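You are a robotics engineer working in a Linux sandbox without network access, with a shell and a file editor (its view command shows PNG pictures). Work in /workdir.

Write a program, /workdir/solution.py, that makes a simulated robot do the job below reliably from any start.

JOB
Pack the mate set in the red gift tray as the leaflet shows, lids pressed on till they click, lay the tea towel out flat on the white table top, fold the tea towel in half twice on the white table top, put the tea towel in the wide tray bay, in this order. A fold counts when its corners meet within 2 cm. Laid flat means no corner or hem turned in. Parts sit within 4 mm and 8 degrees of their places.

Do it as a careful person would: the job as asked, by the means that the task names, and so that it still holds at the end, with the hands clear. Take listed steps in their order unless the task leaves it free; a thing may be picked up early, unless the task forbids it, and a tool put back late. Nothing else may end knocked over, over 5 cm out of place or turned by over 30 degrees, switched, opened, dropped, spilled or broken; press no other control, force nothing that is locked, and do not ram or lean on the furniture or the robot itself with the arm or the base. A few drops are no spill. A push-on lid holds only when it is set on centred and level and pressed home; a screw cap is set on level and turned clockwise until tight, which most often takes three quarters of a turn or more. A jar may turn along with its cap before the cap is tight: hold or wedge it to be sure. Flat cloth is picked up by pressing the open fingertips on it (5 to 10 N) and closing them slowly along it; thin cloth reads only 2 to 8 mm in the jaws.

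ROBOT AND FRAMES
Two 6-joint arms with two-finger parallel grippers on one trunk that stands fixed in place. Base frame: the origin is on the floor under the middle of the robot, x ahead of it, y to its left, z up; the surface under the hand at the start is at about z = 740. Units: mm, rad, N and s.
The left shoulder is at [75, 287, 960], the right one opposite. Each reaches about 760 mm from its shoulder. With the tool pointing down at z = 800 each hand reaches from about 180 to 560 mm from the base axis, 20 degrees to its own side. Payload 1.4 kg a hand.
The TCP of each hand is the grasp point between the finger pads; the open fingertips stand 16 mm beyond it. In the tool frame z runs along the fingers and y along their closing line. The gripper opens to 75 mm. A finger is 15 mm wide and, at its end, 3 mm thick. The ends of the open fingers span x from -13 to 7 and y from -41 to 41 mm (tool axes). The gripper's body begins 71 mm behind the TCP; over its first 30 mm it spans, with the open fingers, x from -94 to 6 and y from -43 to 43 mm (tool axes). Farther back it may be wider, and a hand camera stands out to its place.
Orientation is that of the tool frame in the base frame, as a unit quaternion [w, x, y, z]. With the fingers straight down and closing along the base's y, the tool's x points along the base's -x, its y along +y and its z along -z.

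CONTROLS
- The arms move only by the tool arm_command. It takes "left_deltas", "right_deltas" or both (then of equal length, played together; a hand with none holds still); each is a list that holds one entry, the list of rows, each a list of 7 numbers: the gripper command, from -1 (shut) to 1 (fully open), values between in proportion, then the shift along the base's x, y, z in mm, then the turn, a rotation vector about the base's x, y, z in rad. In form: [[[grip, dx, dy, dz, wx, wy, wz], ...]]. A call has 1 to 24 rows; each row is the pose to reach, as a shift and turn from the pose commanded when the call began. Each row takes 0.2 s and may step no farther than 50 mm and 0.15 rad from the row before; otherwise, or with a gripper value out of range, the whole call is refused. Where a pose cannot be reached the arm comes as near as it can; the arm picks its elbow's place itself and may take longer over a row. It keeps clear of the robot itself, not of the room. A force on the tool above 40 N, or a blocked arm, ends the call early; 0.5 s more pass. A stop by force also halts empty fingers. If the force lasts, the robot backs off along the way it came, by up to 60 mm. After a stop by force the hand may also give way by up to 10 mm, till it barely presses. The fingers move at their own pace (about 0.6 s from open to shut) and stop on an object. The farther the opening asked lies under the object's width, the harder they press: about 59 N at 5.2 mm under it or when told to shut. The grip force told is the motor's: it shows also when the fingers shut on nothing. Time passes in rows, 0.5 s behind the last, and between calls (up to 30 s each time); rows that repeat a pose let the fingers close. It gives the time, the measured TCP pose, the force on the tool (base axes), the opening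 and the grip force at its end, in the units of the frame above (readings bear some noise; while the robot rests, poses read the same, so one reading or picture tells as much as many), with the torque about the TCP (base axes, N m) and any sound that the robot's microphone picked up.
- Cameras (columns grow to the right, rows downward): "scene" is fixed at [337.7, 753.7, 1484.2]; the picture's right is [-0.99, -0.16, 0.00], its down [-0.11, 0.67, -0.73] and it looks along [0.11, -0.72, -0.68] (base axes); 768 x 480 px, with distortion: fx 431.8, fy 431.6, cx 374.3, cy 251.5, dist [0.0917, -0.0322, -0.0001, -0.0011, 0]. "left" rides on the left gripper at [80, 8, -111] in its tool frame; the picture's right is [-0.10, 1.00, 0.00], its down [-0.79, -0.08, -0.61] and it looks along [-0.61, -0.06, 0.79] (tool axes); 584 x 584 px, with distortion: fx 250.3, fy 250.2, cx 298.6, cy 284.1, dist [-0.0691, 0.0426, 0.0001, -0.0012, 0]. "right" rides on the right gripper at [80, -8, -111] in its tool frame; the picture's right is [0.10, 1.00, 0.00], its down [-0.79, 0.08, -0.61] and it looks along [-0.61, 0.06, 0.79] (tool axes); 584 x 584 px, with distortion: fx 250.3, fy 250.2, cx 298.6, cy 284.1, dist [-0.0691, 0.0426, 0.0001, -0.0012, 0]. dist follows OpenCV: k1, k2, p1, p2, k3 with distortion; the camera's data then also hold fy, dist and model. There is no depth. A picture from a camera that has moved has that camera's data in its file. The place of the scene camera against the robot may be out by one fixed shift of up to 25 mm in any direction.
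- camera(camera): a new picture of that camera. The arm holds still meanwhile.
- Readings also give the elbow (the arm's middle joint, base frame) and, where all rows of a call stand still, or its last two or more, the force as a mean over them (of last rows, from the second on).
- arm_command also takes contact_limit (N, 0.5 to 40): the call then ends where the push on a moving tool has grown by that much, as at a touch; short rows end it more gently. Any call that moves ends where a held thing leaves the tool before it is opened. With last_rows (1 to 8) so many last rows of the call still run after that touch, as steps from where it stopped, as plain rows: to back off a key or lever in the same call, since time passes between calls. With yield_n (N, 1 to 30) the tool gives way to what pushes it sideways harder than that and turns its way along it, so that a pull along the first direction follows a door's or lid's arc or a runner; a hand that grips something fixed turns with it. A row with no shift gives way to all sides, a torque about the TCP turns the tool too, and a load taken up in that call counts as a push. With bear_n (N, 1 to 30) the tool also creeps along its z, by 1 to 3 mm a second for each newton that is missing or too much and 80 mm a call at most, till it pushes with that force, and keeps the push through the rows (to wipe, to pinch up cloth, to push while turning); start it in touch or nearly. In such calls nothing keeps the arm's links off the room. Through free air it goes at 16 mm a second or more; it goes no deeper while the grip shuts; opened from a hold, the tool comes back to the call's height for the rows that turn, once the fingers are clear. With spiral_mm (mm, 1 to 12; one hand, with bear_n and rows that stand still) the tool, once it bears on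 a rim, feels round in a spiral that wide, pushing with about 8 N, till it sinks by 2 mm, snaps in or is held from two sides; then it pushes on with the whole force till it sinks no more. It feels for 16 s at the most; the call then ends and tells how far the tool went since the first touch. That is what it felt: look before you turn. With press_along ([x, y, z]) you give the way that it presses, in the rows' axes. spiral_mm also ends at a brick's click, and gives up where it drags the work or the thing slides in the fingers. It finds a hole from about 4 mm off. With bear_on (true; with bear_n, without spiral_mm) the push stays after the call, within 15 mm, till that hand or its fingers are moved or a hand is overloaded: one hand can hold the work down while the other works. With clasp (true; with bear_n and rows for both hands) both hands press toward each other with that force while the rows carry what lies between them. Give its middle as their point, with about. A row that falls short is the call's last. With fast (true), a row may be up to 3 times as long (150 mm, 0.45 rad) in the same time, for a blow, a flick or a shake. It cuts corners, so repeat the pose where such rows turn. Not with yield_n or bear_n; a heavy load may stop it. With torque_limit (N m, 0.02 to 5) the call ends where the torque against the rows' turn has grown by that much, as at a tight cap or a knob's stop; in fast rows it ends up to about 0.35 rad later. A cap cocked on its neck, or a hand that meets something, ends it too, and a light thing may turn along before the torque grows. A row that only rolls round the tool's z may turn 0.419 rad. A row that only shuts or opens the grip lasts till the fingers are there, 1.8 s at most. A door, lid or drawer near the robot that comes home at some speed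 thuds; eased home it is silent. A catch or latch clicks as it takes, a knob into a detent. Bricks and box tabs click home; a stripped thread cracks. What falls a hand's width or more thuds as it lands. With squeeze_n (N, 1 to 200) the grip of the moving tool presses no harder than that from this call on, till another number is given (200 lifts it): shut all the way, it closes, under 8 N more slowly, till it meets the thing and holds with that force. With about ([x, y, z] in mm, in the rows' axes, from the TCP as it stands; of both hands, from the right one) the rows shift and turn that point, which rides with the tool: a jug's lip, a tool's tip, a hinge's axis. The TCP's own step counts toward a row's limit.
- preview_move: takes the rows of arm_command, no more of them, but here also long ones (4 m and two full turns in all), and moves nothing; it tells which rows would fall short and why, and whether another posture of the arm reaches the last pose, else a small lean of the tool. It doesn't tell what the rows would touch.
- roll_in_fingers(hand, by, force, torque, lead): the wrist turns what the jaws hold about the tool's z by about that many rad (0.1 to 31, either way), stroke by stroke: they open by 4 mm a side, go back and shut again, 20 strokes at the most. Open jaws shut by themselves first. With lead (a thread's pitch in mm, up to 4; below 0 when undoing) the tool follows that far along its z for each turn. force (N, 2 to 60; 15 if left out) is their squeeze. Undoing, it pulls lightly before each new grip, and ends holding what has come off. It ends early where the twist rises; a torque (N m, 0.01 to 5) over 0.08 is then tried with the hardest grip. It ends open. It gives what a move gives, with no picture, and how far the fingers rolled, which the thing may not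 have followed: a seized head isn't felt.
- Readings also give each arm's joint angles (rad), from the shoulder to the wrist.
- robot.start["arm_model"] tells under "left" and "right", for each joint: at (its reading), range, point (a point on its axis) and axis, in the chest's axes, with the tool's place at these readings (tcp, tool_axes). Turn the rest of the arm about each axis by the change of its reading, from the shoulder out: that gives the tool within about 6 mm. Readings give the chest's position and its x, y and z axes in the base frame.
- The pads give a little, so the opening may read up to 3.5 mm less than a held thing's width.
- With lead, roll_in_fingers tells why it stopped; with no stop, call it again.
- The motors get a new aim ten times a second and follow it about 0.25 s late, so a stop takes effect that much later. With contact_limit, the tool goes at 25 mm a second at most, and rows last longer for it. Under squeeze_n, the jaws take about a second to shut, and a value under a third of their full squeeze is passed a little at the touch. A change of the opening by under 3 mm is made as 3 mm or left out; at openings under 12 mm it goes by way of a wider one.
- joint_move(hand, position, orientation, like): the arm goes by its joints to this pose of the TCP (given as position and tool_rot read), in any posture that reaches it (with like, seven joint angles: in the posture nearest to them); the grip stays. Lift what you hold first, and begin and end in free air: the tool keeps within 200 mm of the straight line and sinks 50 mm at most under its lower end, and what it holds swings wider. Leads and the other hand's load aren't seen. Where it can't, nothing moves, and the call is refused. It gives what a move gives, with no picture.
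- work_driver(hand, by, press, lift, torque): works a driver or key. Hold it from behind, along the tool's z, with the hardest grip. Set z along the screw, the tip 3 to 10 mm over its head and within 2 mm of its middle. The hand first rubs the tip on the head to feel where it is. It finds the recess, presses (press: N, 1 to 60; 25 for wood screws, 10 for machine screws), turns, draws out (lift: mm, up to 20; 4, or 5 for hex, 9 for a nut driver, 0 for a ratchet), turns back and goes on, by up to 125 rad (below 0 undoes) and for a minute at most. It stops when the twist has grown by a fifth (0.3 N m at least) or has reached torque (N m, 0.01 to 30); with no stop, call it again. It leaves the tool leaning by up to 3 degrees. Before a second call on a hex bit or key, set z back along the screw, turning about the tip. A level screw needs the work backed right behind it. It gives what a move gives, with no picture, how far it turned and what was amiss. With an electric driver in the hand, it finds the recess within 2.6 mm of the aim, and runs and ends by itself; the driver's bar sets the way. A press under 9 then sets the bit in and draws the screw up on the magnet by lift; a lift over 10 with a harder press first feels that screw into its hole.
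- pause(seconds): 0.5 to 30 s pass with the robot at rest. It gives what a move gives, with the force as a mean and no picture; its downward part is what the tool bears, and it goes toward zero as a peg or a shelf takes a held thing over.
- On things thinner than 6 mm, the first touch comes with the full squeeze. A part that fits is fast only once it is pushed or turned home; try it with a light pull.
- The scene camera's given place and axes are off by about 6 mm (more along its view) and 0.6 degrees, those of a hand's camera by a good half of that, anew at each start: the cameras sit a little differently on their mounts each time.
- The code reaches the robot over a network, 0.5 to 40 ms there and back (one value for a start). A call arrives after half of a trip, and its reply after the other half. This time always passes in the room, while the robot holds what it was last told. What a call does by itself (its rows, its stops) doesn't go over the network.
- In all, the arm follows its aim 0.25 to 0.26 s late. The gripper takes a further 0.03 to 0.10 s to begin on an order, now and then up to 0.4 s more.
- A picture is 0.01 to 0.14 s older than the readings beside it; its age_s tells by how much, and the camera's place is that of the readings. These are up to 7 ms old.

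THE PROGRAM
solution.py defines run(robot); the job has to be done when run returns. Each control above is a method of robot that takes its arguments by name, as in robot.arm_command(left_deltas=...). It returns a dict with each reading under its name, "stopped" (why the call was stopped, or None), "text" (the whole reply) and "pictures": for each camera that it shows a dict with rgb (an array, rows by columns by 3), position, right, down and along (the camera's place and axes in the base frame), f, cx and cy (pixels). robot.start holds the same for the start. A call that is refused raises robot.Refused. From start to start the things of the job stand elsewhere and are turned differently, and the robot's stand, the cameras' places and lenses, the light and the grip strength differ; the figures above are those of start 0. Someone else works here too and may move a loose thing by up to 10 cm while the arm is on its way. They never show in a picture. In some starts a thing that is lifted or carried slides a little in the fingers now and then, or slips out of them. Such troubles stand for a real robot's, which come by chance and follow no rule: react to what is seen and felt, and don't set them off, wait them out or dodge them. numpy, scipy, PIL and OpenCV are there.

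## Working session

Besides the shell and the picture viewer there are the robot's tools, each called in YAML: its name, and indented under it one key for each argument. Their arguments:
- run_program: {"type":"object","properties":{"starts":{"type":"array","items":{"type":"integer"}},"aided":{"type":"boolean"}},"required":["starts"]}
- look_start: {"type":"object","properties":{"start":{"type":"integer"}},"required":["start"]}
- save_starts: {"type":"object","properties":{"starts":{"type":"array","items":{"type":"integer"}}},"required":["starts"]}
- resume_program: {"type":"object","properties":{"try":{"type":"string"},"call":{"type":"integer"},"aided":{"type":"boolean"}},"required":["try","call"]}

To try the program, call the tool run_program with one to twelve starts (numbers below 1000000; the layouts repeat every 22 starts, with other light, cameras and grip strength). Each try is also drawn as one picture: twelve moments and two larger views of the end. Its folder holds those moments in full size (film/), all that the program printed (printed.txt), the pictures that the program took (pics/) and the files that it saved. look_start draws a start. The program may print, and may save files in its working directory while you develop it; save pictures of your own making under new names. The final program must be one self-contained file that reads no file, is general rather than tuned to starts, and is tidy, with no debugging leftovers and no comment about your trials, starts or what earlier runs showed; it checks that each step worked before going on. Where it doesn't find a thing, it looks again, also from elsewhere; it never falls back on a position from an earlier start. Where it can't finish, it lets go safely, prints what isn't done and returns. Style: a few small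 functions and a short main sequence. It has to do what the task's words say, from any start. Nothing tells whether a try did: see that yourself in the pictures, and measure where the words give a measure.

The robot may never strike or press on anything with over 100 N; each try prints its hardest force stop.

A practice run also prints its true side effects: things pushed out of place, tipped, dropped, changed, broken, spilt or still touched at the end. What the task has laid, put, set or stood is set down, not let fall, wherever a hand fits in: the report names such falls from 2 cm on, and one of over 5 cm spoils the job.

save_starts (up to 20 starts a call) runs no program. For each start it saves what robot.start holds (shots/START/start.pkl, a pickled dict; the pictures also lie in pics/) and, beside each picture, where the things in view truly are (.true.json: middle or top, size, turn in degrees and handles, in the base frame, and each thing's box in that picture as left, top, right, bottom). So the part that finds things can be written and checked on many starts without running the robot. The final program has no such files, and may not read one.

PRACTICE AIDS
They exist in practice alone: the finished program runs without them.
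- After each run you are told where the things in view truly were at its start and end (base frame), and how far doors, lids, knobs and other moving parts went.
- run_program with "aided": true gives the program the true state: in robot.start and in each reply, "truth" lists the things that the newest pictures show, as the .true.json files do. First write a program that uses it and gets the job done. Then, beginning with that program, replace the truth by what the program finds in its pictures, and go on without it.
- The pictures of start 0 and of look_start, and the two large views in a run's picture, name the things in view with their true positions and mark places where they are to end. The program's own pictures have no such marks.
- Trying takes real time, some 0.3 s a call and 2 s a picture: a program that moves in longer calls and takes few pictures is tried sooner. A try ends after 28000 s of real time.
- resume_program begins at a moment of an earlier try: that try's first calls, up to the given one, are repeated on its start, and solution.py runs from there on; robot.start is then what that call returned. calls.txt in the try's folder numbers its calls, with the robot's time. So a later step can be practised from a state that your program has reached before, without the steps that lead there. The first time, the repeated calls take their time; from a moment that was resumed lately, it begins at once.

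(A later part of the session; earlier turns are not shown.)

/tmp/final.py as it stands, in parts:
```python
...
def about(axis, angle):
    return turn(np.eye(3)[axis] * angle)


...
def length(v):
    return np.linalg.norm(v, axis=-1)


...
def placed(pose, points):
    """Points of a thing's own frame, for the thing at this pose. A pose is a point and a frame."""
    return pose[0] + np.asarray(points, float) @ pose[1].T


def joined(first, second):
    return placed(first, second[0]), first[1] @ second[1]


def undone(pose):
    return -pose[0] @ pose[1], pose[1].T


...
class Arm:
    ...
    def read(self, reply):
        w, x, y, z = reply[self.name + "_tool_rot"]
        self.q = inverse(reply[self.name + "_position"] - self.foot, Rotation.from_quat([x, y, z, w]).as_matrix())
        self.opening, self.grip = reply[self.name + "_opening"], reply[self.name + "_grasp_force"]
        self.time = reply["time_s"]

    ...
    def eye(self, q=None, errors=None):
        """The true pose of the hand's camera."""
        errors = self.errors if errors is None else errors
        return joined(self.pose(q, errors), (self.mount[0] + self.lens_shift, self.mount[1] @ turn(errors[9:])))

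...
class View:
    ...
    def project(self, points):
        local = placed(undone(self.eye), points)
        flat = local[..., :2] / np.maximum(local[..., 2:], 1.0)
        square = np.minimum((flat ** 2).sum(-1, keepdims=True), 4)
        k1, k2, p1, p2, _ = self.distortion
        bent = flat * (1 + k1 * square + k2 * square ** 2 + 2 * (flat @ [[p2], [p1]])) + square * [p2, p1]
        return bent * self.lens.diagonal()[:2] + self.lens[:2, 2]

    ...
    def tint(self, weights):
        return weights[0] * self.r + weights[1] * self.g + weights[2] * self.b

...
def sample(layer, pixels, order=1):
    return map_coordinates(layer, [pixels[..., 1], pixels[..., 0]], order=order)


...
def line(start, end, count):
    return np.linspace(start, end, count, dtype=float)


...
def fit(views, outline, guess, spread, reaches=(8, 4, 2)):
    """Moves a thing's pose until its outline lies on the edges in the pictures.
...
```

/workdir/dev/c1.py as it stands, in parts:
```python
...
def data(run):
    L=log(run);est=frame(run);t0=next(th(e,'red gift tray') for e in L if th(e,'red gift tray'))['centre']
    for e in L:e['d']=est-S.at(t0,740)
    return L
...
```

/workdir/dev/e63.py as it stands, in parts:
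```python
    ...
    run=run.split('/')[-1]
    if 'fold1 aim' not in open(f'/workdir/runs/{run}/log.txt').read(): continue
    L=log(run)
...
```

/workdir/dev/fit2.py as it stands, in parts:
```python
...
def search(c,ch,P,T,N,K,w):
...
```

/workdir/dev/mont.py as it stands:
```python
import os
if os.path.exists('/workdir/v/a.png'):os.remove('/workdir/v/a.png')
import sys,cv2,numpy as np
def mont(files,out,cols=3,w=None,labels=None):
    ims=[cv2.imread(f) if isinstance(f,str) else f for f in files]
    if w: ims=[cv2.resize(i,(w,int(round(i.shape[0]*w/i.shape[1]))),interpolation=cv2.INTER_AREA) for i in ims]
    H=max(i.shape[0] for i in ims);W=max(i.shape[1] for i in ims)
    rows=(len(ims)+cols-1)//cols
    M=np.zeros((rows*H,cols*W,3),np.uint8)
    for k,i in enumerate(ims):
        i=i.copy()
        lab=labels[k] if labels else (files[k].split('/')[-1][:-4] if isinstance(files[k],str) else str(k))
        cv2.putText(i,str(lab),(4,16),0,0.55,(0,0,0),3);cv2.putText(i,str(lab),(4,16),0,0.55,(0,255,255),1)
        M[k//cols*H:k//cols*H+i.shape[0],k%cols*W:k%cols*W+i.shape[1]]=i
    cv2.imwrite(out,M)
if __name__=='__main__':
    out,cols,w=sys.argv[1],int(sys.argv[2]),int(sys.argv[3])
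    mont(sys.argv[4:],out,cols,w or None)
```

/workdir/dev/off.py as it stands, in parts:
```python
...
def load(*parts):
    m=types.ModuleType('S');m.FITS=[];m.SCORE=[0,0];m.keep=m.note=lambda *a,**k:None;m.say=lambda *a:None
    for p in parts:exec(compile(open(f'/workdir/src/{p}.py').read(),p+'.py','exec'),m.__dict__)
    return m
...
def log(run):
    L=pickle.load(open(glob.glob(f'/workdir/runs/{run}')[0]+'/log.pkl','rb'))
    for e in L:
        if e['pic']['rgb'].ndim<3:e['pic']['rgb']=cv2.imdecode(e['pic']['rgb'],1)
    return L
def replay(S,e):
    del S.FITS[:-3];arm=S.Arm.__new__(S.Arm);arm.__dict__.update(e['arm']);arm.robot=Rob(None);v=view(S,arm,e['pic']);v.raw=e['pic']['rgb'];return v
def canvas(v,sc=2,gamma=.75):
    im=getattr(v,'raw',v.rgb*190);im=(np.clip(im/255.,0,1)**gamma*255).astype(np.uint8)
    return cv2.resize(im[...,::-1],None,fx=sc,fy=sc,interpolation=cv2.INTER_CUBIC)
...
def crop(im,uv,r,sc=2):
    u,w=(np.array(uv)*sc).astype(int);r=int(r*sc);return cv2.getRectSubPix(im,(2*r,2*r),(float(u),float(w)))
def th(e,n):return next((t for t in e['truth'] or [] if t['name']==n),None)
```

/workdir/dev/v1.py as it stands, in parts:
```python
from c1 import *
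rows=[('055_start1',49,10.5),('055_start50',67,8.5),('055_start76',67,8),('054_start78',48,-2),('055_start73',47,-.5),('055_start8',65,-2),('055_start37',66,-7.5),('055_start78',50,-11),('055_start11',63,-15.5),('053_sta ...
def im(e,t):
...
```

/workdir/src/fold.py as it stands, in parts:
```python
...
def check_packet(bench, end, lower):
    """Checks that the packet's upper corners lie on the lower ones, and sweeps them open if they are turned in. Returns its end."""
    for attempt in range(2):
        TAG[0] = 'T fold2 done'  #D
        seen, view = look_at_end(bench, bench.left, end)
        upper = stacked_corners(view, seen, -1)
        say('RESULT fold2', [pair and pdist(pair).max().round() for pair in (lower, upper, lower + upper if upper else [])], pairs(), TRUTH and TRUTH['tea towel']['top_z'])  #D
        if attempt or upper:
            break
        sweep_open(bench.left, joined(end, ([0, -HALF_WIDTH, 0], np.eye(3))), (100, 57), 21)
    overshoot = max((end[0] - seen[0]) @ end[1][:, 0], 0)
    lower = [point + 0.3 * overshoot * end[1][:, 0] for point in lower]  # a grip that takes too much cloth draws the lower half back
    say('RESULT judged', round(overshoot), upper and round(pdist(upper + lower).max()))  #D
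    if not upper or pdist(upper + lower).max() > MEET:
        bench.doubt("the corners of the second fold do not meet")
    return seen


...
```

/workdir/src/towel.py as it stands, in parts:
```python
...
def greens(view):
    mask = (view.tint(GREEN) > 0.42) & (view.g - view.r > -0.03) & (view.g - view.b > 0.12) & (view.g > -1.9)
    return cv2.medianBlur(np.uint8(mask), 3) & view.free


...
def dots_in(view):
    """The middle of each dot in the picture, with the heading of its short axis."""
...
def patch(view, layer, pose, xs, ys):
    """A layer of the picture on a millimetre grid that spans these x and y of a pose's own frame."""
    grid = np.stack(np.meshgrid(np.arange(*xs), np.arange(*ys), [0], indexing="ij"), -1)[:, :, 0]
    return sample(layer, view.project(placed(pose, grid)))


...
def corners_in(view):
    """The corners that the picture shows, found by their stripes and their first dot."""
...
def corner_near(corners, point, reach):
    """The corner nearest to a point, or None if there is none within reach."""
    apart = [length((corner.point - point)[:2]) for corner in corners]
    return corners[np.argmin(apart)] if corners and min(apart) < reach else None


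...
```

View /workdir/v/a.png

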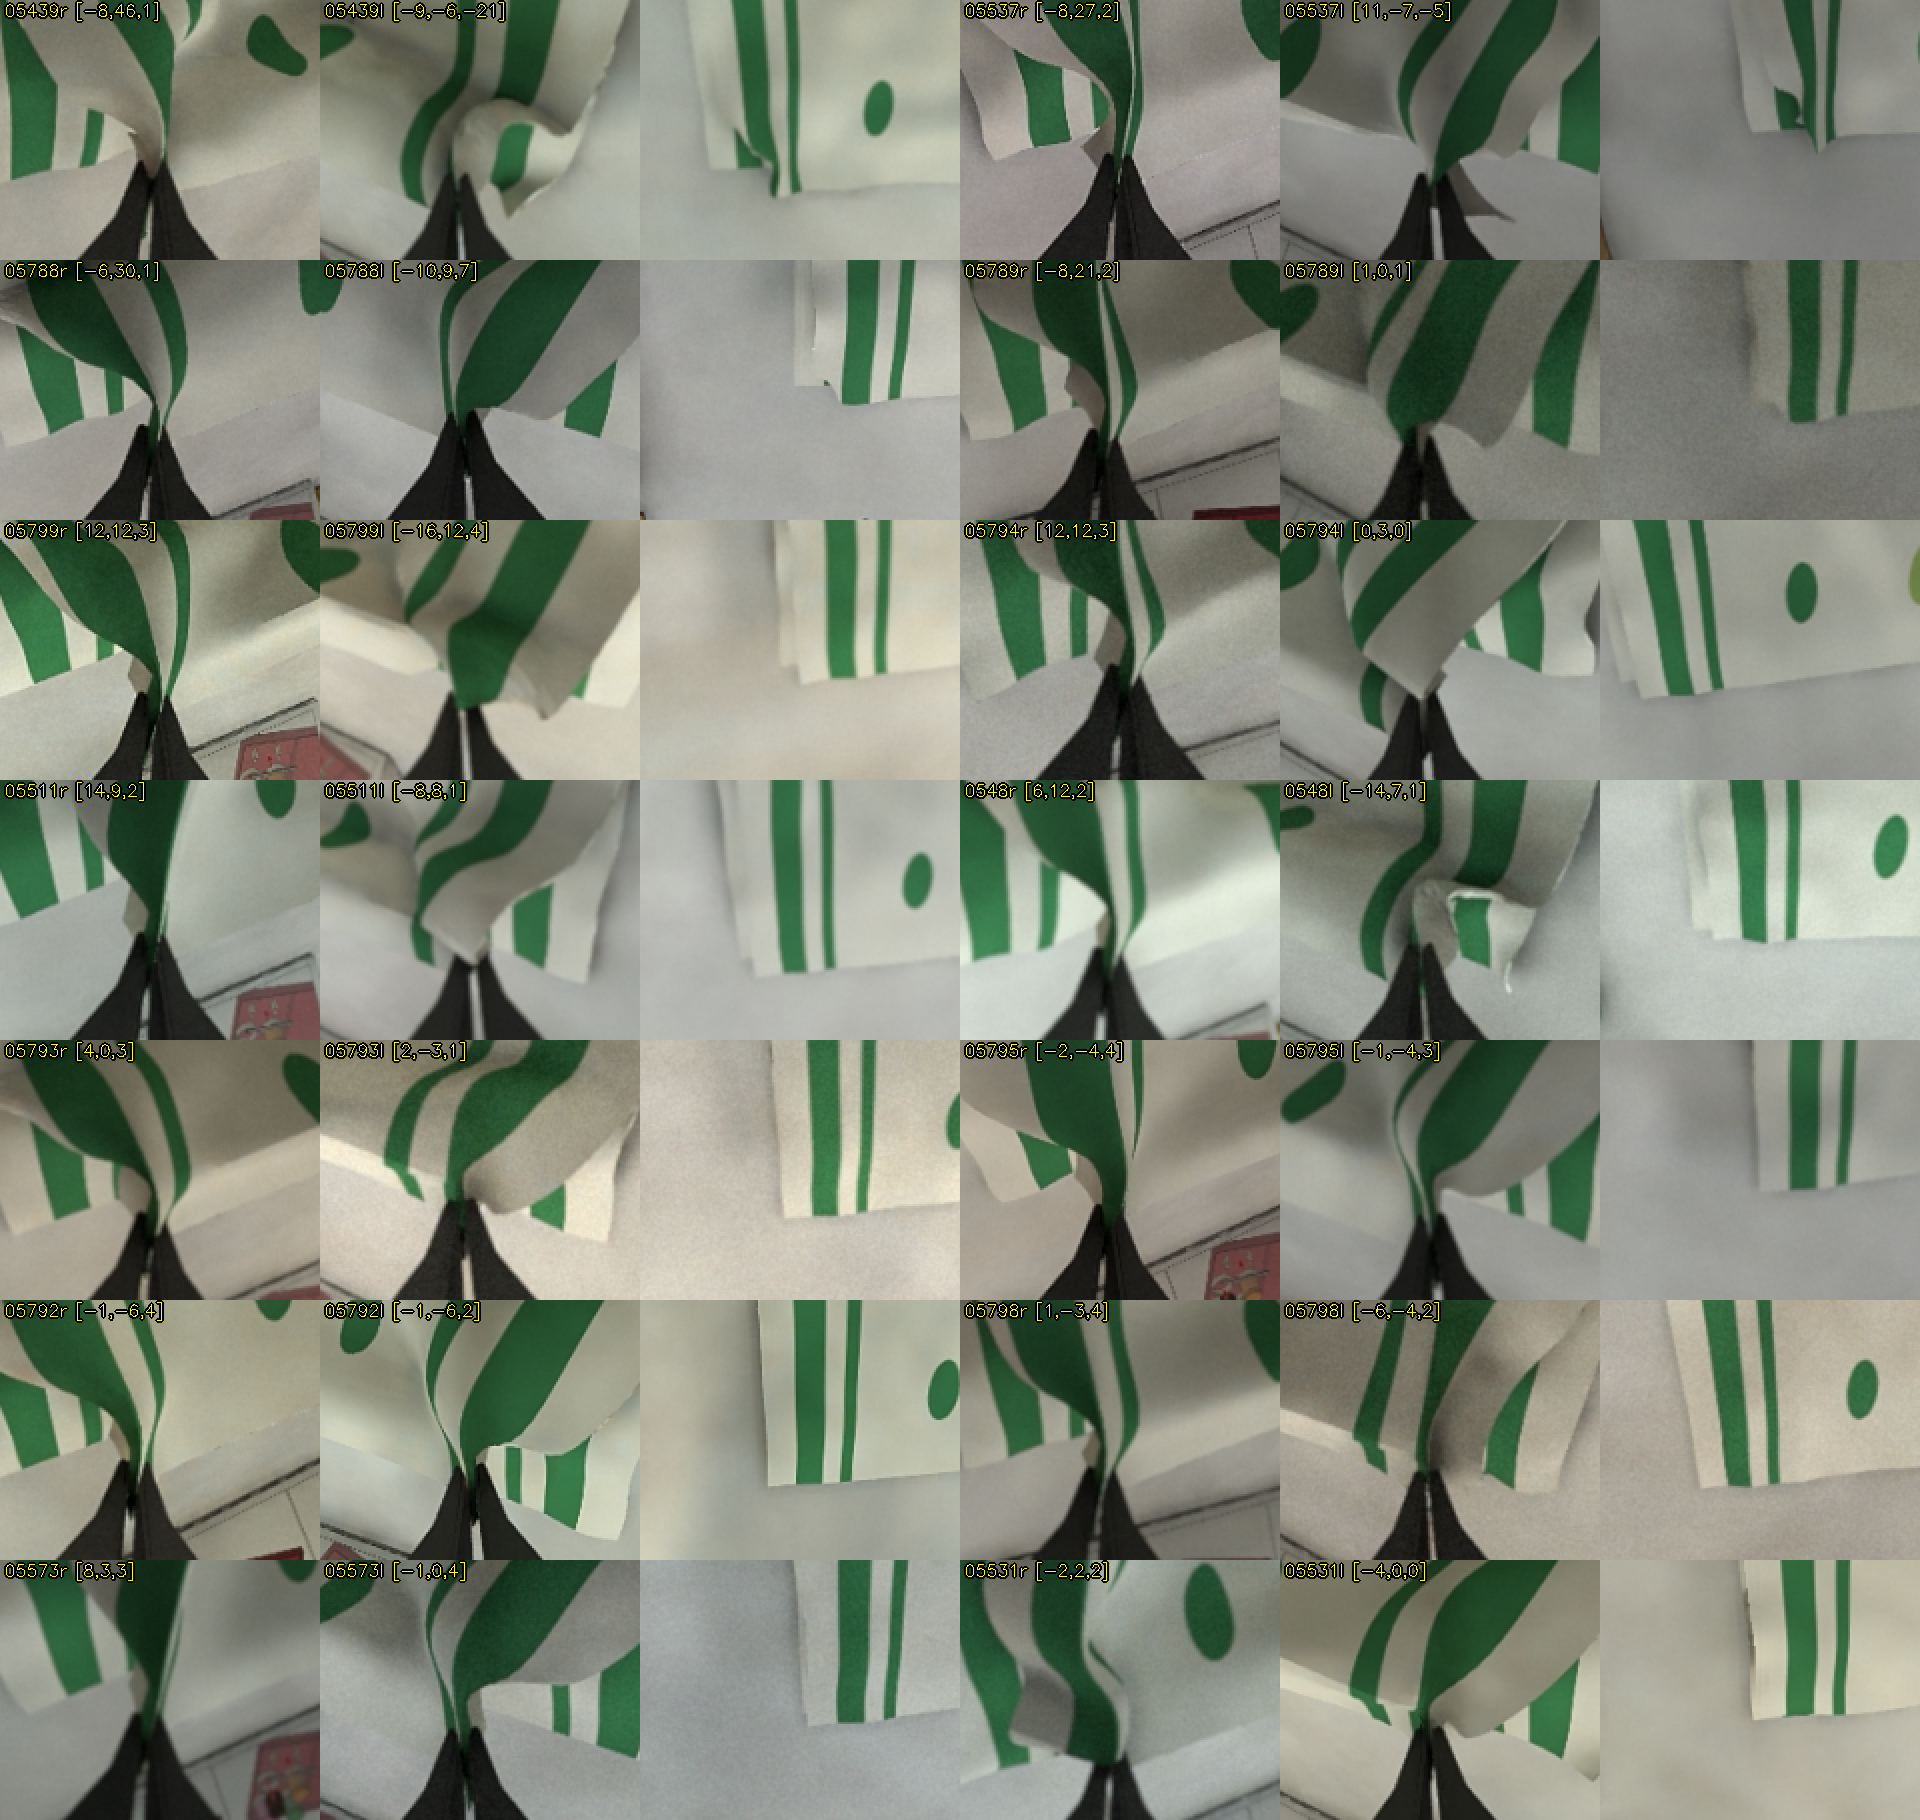

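```bash
cd /workdir/dev; cat c1.py | head -60; ls -t | head -20; cat cg3.py | head -30
```

```text
from off import *
import re,os
S=load('core','vision','tray')
np.set_printoptions(precision=2)
def frame(run):
    t=open(glob.glob(f'/workdir/runs/{run}')[0]+'/log.txt').read();m=re.search(r'^cal \[([^\]]*)\]',t,re.M)
    if not m:return frame(max(r for r in map(os.path.basename,glob.glob('/workdir/runs/*_'+run.split('_')[1])) if r<run))
    return np.array(m.group(1).split(),float)
N={'green yerba tin':('tin','green'),'pink sugar tin':('tin','pink'),'orange coffee tin':('tin','orange'),'wooden mate cup':('cup','cup'),'green tin lid':('lid','green'),'pink tin lid':('lid','pink'),'orange tin lid':('lid','orange')}
def data(run):
    L=log(run);est=frame(run);t0=next(th(e,'red gift tray') for e in L if th(e,'red gift tray'))['centre']
    for e in L:e['d']=est-S.at(t0,740)
    return L
if __name__=='__main__':
  C={};im=np.full((600,900,3),255,np.uint8)
  for s in(0,3,7,12):
    for e in data(f'008_start{s}')[8:]:
        if not e['tag'].startswith(('survey','hover','near','up','done')):continue
        v=replay(S,e)
        for t in e['truth']:
            if t['name'] in N and t['tilt']<12:
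                c=t['centre']+e['d'];u=S.unit(S.at(v.eye[0]-c,0));k=N[t['name']]
                P=c+np.array([u*27+[0,0,z] for z in(-15,15,20)]) if k[0]!='lid' else S.circle(c+[0,0,8],12,count=6)
                if v.shows(P).all():
                    uv=v.project(P);C.setdefault(k,[]).append([np.median(S.sample(l,uv)) for l in(v.r-v.g,v.g-v.b,v.r)])
            if t['name']=='mate set board':
                P=np.array([t['centre']+e['d']+[-72,y,-12] for y in(-190,-30,60,130)])
                if v.shows(P).all():C.setdefault(('board',),[]).append([np.median(S.sample(l,v.project(P))) for l in(v.r-v.g,v.g-v.b,v.r)])
        sub=(v.free>0)&(np.random.rand(584,584)<.004)
        for a,b,c in zip((v.r-v.g)[sub],(v.g-v.b)[sub],v.raw[sub]):cv2.circle(im,(int(450+a*250),int(430-b*200)),1,tuple(int(x) for x in c[::-1]),-1)
  for k,c in C.items():print(k,len(c),np.percentile(c,[8,50,92],axis=0).T.round(2).tolist())
  for a in np.arange(-1.5,2.1,.5):cv2.line(im,(int(450+a*250),0),(int(450+a*250),600),(200,200,200));cv2.line(im,(0,int(430-a*200)),(900,int(430-a*200)),(200,200,200))
  cv2.imwrite('../v/a.png',im)
m5.py
dry12.py
cg3.py
v2.py
v1.py
cg2.py
cg.py
e65.py
e64.py
e63.py
sm.sh
dry11.py
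e55.py
e54.py
r1.py
lidstat.py
dry10.py
e62.py
q10.py
q9.py
import re,glob,sys,numpy as np
rows=[]
for f in sorted(sum((glob.glob(f'/workdir/runs/{r}_start*/log.txt') for r in sys.argv[1:]),[])):
    tag=None
    for l in open(f):
        m=re.search(r'PIC (\d+) left (T [a-z0-9 ]+) (\[\[.*\]\])',l)
        if m:tag=m[2];c=np.array(eval(m[3]));n=m[1]
        m=re.search(r'RESULT end \[\s*(\S+)\s+(\S+).*\] (-?\d+) width (\d+)',l)
        if m:h=int(m[3]);w=int(m[4])
        if l.startswith('under') and tag in('T fold1 check','T aim','T fold2 done'):
            b,rim,cr=map(float,l.split()[1:]);u=np.array([np.cos(np.radians(h)),np.sin(np.radians(h))]);o=np.array([u[1],-u[0]])*np.sign(u[1])
            d=(c[3]-c[0] if tag=='T fold2 done' else c[1]-c[2] if h>0 else c[0]-c[3])[:2]
            if abs(d).max()<30:rows.append((tag,f.split('/')[3],n,round(d@o),rim,2*cr-345,2*w-345,round(d@u),round(b)))
for r in sorted(rows,key=lambda r:(r[0]=='T fold2 done',r[3])):
    if r[0]!='T aim':print(*r)
```

```bash
cd /workdir/dev; cat off.py; cat > t1.py <<'E'
from off import *
import re,os,sys
from c1 import data
S=load('core','vision','tray','parts','pack','towel')
S.say=lambda *a:None
P=lambda l:[np.array(eval(x)) for x in re.findall(r'\d\d:(\[.*?\])',l)]
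for f in sorted(glob.glob('/workdir/runs/05[3-7]_start*/log.txt')):
    run=f.split('/')[3]
    if 'fold1 check' not in open(f).read():continue
    for i,e in enumerate(data(run)):
        if 'fold1 check' not in e['tag']:continue
        t=th(e,'tea towel')
        if not t:continue
        c=np.array(t['corners'])+e['d'];v=replay(S,e)
        side=0 if v.eye[0][1]>c[:,1].mean() else 1
        top,low=c[side],c[3-side]
        k=S.corner_near(S.corners_in(v),top,70)
        if not k:print(run,i,'LR'[side],(top-low).round(),'none');continue
        pose=k[:2];g=S.greens(v)
        x,y=np.argwhere(S.patch(v,g,pose,(0,40),(-25,65))).T-[[0],[25]]
        end=np.percentile([*y[(x>17)&(x<36)],65],3)
        tip=S.joined(pose,([np.percentile(x[y>end+19],3)-19,end-1,0],np.eye(3)));cr=v.tint(S.CREAM)
        table=np.median(S.patch(v,cr,tip,(-14,30),(-34,-22)));cloth=np.percentile(S.patch(v,cr,tip,(58,70),(4,30)),70)
        sc=lambda xs,ys:round((S.patch(v,cr,tip,xs,ys).mean()-table)/(cloth-table),2)
        gz=S.patch(v,g,tip,(-10,14),(-3,25)).sum()
        print(run,i,'LR'[side],(top-low).round(),'TEO'[k.openness],'end',round(end),'tip',sc((3,11),(4,12)),sc((3,10),(2,7)),'green',round(gz),'truetip',S.placed(S.undone(pose),top)[:2].round())
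E
python3 t1.py 2>&1 | sed 's/_start/_/'
```

```text
"""offline harness: load src parts, rebuild Views from logs"""
import sys,pickle,cv2,glob,types,numpy as np
from mont import mont
np.set_printoptions(precision=1,suppress=True,linewidth=200)
def load(*parts):
    m=types.ModuleType('S');m.FITS=[];m.SCORE=[0,0];m.keep=m.note=lambda *a,**k:None;m.say=lambda *a:None
    for p in parts:exec(compile(open(f'/workdir/src/{p}.py').read(),p+'.py','exec'),m.__dict__)
    return m
class Rob:
    def __init__(s,start):s.start=start;s.pic=None
    def camera(s,camera):return dict(pictures={camera:s.pic})
def start(n):return pickle.load(open(f'/workdir/shots/{n}/start.pkl','rb'))
def view(S,arm,pic):
    arm.robot.pic=pic;return S.View(arm)
def log(run):
    L=pickle.load(open(glob.glob(f'/workdir/runs/{run}')[0]+'/log.pkl','rb'))
    for e in L:
        if e['pic']['rgb'].ndim<3:e['pic']['rgb']=cv2.imdecode(e['pic']['rgb'],1)
    return L
def replay(S,e):
    del S.FITS[:-3];arm=S.Arm.__new__(S.Arm);arm.__dict__.update(e['arm']);arm.robot=Rob(None);v=view(S,arm,e['pic']);v.raw=e['pic']['rgb'];return v
def canvas(v,sc=2,gamma=.75):
    im=getattr(v,'raw',v.rgb*190);im=(np.clip(im/255.,0,1)**gamma*255).astype(np.uint8)
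    return cv2.resize(im[...,::-1],None,fx=sc,fy=sc,interpolation=cv2.INTER_CUBIC)
def dots(im,uv,sc=2,col=(0,255,255),r=1):
    for u in (np.reshape(uv,(-1,2))+.5)*sc-.5:
        if abs(u).max()<5000:cv2.circle(im,(int(u[0]*16),int(u[1]*16)),int(16*r),col,-1,cv2.LINE_AA,4)
    return im
def drawfit(S,v,pose,sc=2,im=None,k=-1):
    im=canvas(v,sc) if im is None else im;found,hit=S.FITS[k];i=0
    for w,P,px,n in found:
        h=hit[i:i+len(P)];i+=len(P)
        if w is v:uv=v.project(S.placed(pose,P));dots(im,uv[h],sc,(0,255,0));dots(im,uv[~h],sc,(255,0,255))
    return im
def crop(im,uv,r,sc=2):
    u,w=(np.array(uv)*sc).astype(int);r=int(r*sc);return cv2.getRectSubPix(im,(2*r,2*r),(float(u),float(w)))
def th(e,n):return next((t for t in e['truth'] or [] if t['name']==n),None)
053_1 33 R [-178.  -12.    0.] none
053_1 34 L [-165.  -12.   16.] none
053_11 41 R [-168.   -9.   -1.] none
053_11 42 L [-158.    1.    0.] none
053_11 99 R [-171.  -15.   -4.] none
053_11 100 L [-175.  -19.    5.] none
053_16 119 R [-171.  -10.  -11.] none
053_16 120 L [-178.   -6.    4.] none
053_16 125 R [-178.  -11.    0.] none
053_16 126 L [-160.  -12.    0.] none
053_3 73 R [-174.   -3.    0.] none
053_3 74 L [-174.   -6.    8.] none
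053_31 51 R [-167.   -2.    2.] none
053_31 52 L [-164.  -14.   12.] none
053_37 41 R [-175.  -29.    0.] none
053_37 42 L [-159.  -23.    2.] O end -1 tip 0.71 0.51 green 0 truetip [ 6. -3.]
053_37 49 R [-190.  -30.    7.] none
053_37 50 L [-138.  -32.    1.] O end -8 tip 0.74 0.58 green 0 truetip [  4. -11.]
053_37 60 R [-76.   4.   4.] none
053_37 61 R [-76.   4.   4.] none
053_37 95 R [-175.  -30.   -3.] none
053_37 96 R [-175.  -30.   -3.] none
053_50 98 R [-168.  -32.    0.] none
053_50 99 R [-168.  -32.    0.] none
053_50 134 R [-173.   -3.   15.] none
053_50 135 L [-142.    6.   -1.] O end 9 tip 0.69 0.65 green 0 truetip [ 5. 24.]
053_66 121 R [-180.   -8.    0.] none
053_66 122 L [-170.    0.   -3.] none
053_73 32 R [-176.   -8.    4.] none
053_73 33 L [-178.   -9.    0.] none
053_76 120 R [-173.    1.   -3.] none
053_76 121 L [-172.   -7.   13.] none
053_8 121 R [-165.    3.   16.] none
053_8 122 L [-171.    8.   -6.] none
054_1 44 R [-175.   -2.    5.] none
054_1 45 L [-157.  -12.    8.] O end -6 tip 0.88 0.87 green 0 truetip [ 7. -2.]
054_37 41 R [-173.  -20.   -7.] none
054_37 42 L [-156.  -14.    1.] O end 3 tip 0.72 0.25 green 0 truetip [2. 3.]
054_39 48 R [ -26. -443.  -23.] O end 9 tip 0.45 0.05 green 0 truetip [-13.   7.]
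054_39 49 L [ -25. -474.    0.] none
054_50 61 R [-174.   -4.   12.] none
054_50 62 L [-154.   -3.   -5.] O end 0 tip 0.72 0.58 green 0 truetip [ 6. 14.]
054_66 58 R [-171.   -2.   15.] none
054_66 59 L [-151.    8.  -10.] O end -1 tip 1.13 1.11 green 0 truetip [7. 3.]
054_76 60 R [-176.  -15.    0.] none
054_76 61 L [-170.  -13.   14.] none
054_78 41 R [-166.  -12.   13.] none
054_78 42 L [-163.    2.   18.] none
054_8 42 R [-160.    2.    0.] none
054_8 43 L [-174.   15.   -4.] none
055_1 41 R [-171.  -27.   -2.] none
055_1 42 L [-173.   -9.   13.] none
055_11 56 R [-172.    7.    1.] none
055_11 57 L [-180.    0.    0.] none
055_16 32 R [-176.  -16.    0.] none
055_16 33 L [-173.   -7.    6.] none
055_31 57 R [-175.  -11.    4.] none
055_31 58 L [-177.   -9.   -5.] none
055_37 58 R [-159.  -18.   17.] none
055_37 59 L [-166.    2.   -3.] none
055_39 33 R [-164.  -12.   18.] none
055_39 34 L [-178.   -1.    0.] none
055_50 59 R [-176.    4.   -2.] none
055_50 60 L [-173.   11.    0.] O end 12 tip 0.97 0.97 green 0 truetip [ 6. 29.]
055_73 40 R [-171.   -8.   14.] none
055_73 41 L [-177.   -7.    0.] none
055_76 57 R [-169.  -11.   11.] none
055_76 58 L [-161.   -7.    2.] O end 6 tip 0.69 0.53 green 0 truetip [ 7. 10.]
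055_78 42 R [-164.  -11.   -4.] none
055_78 43 L [-143.  -10.    2.] none
055_8 58 R [-176.   -1.   -5.] none
055_8 59 L [-168.   -5.    5.] none
057_88 106 R [-159.    0.    0.] none
057_88 107 L [-168.   -9.   -7.] none
057_89 136 R [-158.   -8.    0.] none
057_89 137 L [-179.   -9.   -1.] none
057_90 116 R [-164.  -13.   17.] none
057_90 117 L [-176.  -25.    0.] none
057_91 126 R [-167.  -12.   16.] none
057_91 127 L [-173.  -17.   -9.] none
057_92 95 R [-176.    1.   -4.] none
057_92 96 L [-172.   -6.    7.] none
057_93 133 R [-177.   -5.   -3.] none
057_93 134 L [-176.   -6.    1.] none
057_94 123 R [-172.  -12.   -4.] none
057_94 124 L [-174.   -2.    0.] O end 10 tip 1.41 1.36 green 0 truetip [ 9. 29.]
057_95 98 R [-173.   -7.   -3.] none
057_95 99 L [-177.  -12.    0.] none
057_98 101 R [-176.  -16.   -4.] none
057_98 102 L [-177.   -7.    5.] none
057_98 131 R [-164.  -10.   14.] none
057_98 132 L [-172.   -8.    0.] none
057_99 113 R [-170.  -13.   -3.] none
057_99 114 L [-176.    2.    0.] none
```

```bash
cd /workdir/dev; python3 - <<'E'
s=open('t1.py').read()
s=s.replace("""        t=th(e,'tea towel')
        if not t:continue
        c=np.array(t['corners'])+e['d'];v=replay(S,e)
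""","""        m=re.search(r'PIC %d left T fold1 check (\\[\\[.*\\]\\])'%i,open(f).read())
        if not m:continue
        c=np.array(eval(m[1]))+e['d'];v=replay(S,e)
""").replace("05[3-7]","05[4-7]")
open('t1.py','w').write(s)
E
python3 t1.py 2>&1 | sed 's/_start/_/'
```

```text
054_1 44 R [ -2. -13.   1.] O end -2 tip 0.91 0.94 green 0 truetip [-4. -9.]
054_1 45 L [  4. -17.   4.] none
054_37 41 R [-3. -6.  7.] O end 0 tip 0.57 0.55 green 0 truetip [-3. -3.]
054_37 42 L [  6. -14.   8.] none
054_39 48 R [-8. 46.  1.] O end 9 tip 0.45 0.05 green 0 truetip [33. 16.]
054_39 49 L [ -9.  -6. -21.] E end 4 tip -0.18 -0.11 green 0 truetip [26.  1.]
054_50 61 R [12. -5.  4.] O end -3 tip 0.7 0.67 green 0 truetip [ -7. -13.]
054_50 62 L [  8. -33. -11.] none
054_66 58 R [7. 2. 2.] O end -1 tip 0.75 0.66 green 0 truetip [-3. -9.]
054_66 59 L [ 3. -5. -2.] none
054_76 60 R [ 1. -2.  4.] O end -1 tip 1.16 1.26 green 0 truetip [-5. -5.]
054_76 61 L [ 3. -9.  3.] O end 3 tip 1.19 1.2 green 0 truetip [ 14. -13.]
054_78 41 R [ 0. -1.  3.] O end -1 tip 0.86 0.67 green 0 truetip [-3. -1.]
054_78 42 L [ 1. -7.  4.] O end 15 tip 0.83 0.86 green 0 truetip [3. 4.]
054_8 42 R [ 6. 12.  2.] O end 2 tip 0.81 0.71 green 0 truetip [-5. -4.]
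054_8 43 L [-14.   7.   1.] E end -6 tip 0.01 -0.25 green 0 truetip [ 7. -7.]
055_1 41 R [12.  6.  2.] O end 1 tip 0.84 0.75 green 0 truetip [-3. -3.]
055_1 42 L [2. 2. 1.] O end 5 tip 0.76 0.73 green 0 truetip [ 7. -7.]
055_11 56 R [14.  9.  2.] O end -2 tip 0.95 0.93 green 0 truetip [ -5. -11.]
055_11 57 L [-8.  8.  1.] O end -5 tip 0.83 0.74 green 0 truetip [  6. -12.]
055_16 32 R [-10.  -4.   1.] O end -4 tip 0.63 0.57 green 0 truetip [-2. -3.]
055_16 33 L [-6. -5.  1.] O end 10 tip 0.85 0.73 green 12 truetip [-0.  3.]
055_31 57 R [-2.  2.  2.] O end 5 tip 0.95 0.96 green 0 truetip [-8. -1.]
055_31 58 L [-4.  0.  0.] O end -4 tip 0.93 0.83 green 0 truetip [ 11. -15.]
055_37 58 R [-8. 27.  2.] none
055_37 59 L [11. -7. -5.] O end 14 tip 0.74 0.71 green 0 truetip [-2.  4.]
055_39 33 R [5. 6. 2.] O end -2 tip 0.8 0.7 green 0 truetip [-5. -7.]
055_39 34 L [-9.  3.  3.] O end 3 tip 1.21 1.31 green 0 truetip [ 4. -7.]
055_50 59 R [ 3. -7.  3.] O end -3 tip 1.1 1.01 green 0 truetip [ -6. -11.]
055_50 60 L [ 13. -11.   0.] O end 5 tip 0.64 0.62 green 0 truetip [  7. -18.]
055_73 40 R [8. 3. 3.] O end -1 tip 0.85 0.79 green 0 truetip [ -9. -11.]
055_73 41 L [-1.  0.  4.] O end -1 tip 0.96 0.94 green 0 truetip [ 14. -22.]
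055_76 57 R [5. 4. 6.] O end 0 tip 0.92 0.91 green 0 truetip [-8. -3.]
055_76 58 L [-4.  1.  3.] none
055_78 42 R [6. 1. 4.] O end -1 tip 0.79 0.79 green 0 truetip [-4. -2.]
055_78 43 L [-3. -4.  2.] none
055_8 58 R [ 2. -9.  5.] O end -1 tip 0.76 0.75 green 0 truetip [-5. -6.]
055_8 59 L [ 0. -7. -5.] O end 6 tip 0.86 0.86 green 0 truetip [ 7. -4.]
057_88 106 R [-6. 30.  1.] E end -1 tip -0.23 -0.28 green 0 truetip [14. 13.]
057_88 107 L [-10.   9.   7.] O end -2 tip 1.23 1.1 green 0 truetip [ 12. -16.]
057_89 136 R [-8. 21.  2.] E end -2 tip -0.26 -0.26 green 0 truetip [11. 11.]
057_89 137 L [1. 0. 1.] O end -1 tip 0.74 0.62 green 0 truetip [ 14. -16.]
057_90 116 R [-8.  8.  7.] O end 5 tip 1.01 0.79 green 0 truetip [-7. 11.]
057_90 117 L [0. 5. 0.] O end -5 tip 0.52 0.46 green 0 truetip [ 13. -13.]
057_91 126 R [4. 7. 3.] O end -1 tip 0.66 0.67 green 0 truetip [-4. -5.]
057_91 127 L [-3.  5.  2.] O end -3 tip 0.9 0.83 green 0 truetip [ 8. -6.]
057_92 95 R [-1. -6.  4.] O end -1 tip 0.83 0.9 green 0 truetip [-4. -6.]
057_92 96 L [-1. -6.  2.] O end -3 tip 0.92 1.05 green 0 truetip [  5. -14.]
057_93 133 R [4. 0. 3.] O end 0 tip 0.98 0.97 green 0 truetip [-5. -5.]
057_93 134 L [ 2. -3.  1.] O end -3 tip 1.18 0.97 green 0 truetip [  9. -17.]
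057_94 123 R [12. 12.  3.] O end -1 tip 0.96 0.95 green 0 truetip [ -9. -12.]
057_94 124 L [0. 3. 0.] O end 4 tip 1.12 1.1 green 0 truetip [ 15. -23.]
057_95 98 R [-2. -4.  4.] O end -1 tip 0.72 0.62 green 0 truetip [ -8. -10.]
057_95 99 L [-1. -4.  3.] O end 0 tip 0.91 0.86 green 0 truetip [  9. -22.]
057_98 101 R [ 1. -3.  4.] O end 0 tip 1.13 1.19 green 0 truetip [-5. -6.]
057_98 102 L [-6. -4.  2.] O end 4 tip 1.22 1.24 green 0 truetip [10. -6.]
057_98 131 R [ 3. -2.  4.] O end 1 tip 0.88 0.81 green 0 truetip [-8. -3.]
057_98 132 L [13. -3.  0.] O end -2 tip 0.99 0.76 green 0 truetip [ 13. -18.]
057_99 113 R [12. 12.  3.] O end -1 tip 0.57 0.59 green 0 truetip [-2. -8.]
057_99 114 L [-16.  12.   4.] none
```

```bash
cd /workdir/dev; cat > t2.py <<'E'
from off import *
import re,os,sys
from c1 import data
from itertools import product
S=load('core','vision','tray','parts','pack','towel')
ims=[];labs=[]
for run,i in (('054_start1',45),('054_start37',42),('054_start50',62),('054_start66',59),('055_start76',58),('055_start78',43),('057_start99',114),('055_start37',58)):
    e=data(run)[i];v=replay(S,e);m=re.search(r'PIC %d left T fold1 check (\[\[.*\]\])'%i,open(f'/workdir/runs/{run}/log.txt').read())
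    c=np.array(eval(m[1]))+e['d'];top=c[0 if v.eye[0][1]>c[:,1].mean() else 1]
    ims.append(crop(canvas(v,3),v.project(top)[0] if v.project(top).ndim>1 else v.project(top),80,3));labs.append(run)
    green=S.greens(v);stripe=S.line([26.6,35,0],[26.6,90,0],8);beyond=np.array([[x,y,0] for x in range(6,47,5) for y in (-32,-39)])
    cov=lambda pose,p,mask=green:round(S.sample(mask,v.project(S.placed(pose,p)),0).mean(),2)
    print(run,[(p[:2]-top[:2]).round().tolist() for p,_ in S.dots_in(v) if S.length(p-top)<140])
    for (middle,yaw),swing,flip in product(S.dots_in(v),(0,180),(0,np.pi)):
        frame=S.about(2,np.radians(yaw+swing))@S.about(0,flip);guess=middle-frame@S.FIRST_DOT,frame
        if S.length(guess[0]-top)<70:
            scale=250/S.length(guess[0]-v.eye[0])
            pose,share=S.fit([v],S.corner_outline,guess,[6,6,4,3,3,5],(round(9*scale),round(1+3*scale),2))
            print('   ',round(yaw),cov(guess,stripe),cov(guess,beyond),'share',round(share,2),cov(pose,stripe),cov(pose,beyond,v.free-green))
mont(ims,'/workdir/v/a.png',4,400,labs)
E
python3 t2.py
```

```text
054_start1 []
    -91 1.0 0.5 share 1.0 1.0 0.5
054_start37 [[-44.0, -96.0]]
    -102 0.38 0.0 share 0.44 0.38 1.0
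054_start50 [[-38.0, 19.0], [-54.0, -70.0]]
    -90 0.5 0.0 share 0.63 1.0 1.0
    -86 0.0 0.0 share 0.31 0.0 1.0
054_start66 []
    -95 1.0 0.5 share 0.98 1.0 0.5
055_start76 [[-52.0, -93.0]]
    -86 0.25 0.0 share 0.54 0.25 1.0
    -86 0.0 0.0 share 0.33 0.5 1.0
055_start78 [[-43.0, -98.0]]
    -81 0.38 0.0 share 0.33 0.62 1.0
    -80 0.0 0.0 share 0.35 0.38 1.0
057_start99 [[-42.0, -103.0]]
    -75 0.88 0.0 share 0.48 1.0 1.0
    -73 0.12 0.0 share 0.29 0.25 1.0
055_start37 [[-43.0, 70.0]]
    -86 0.0 0.0 share 0.23 0.5 1.0
    -87 0.5 0.0 share 0.52 0.62 1.0
```

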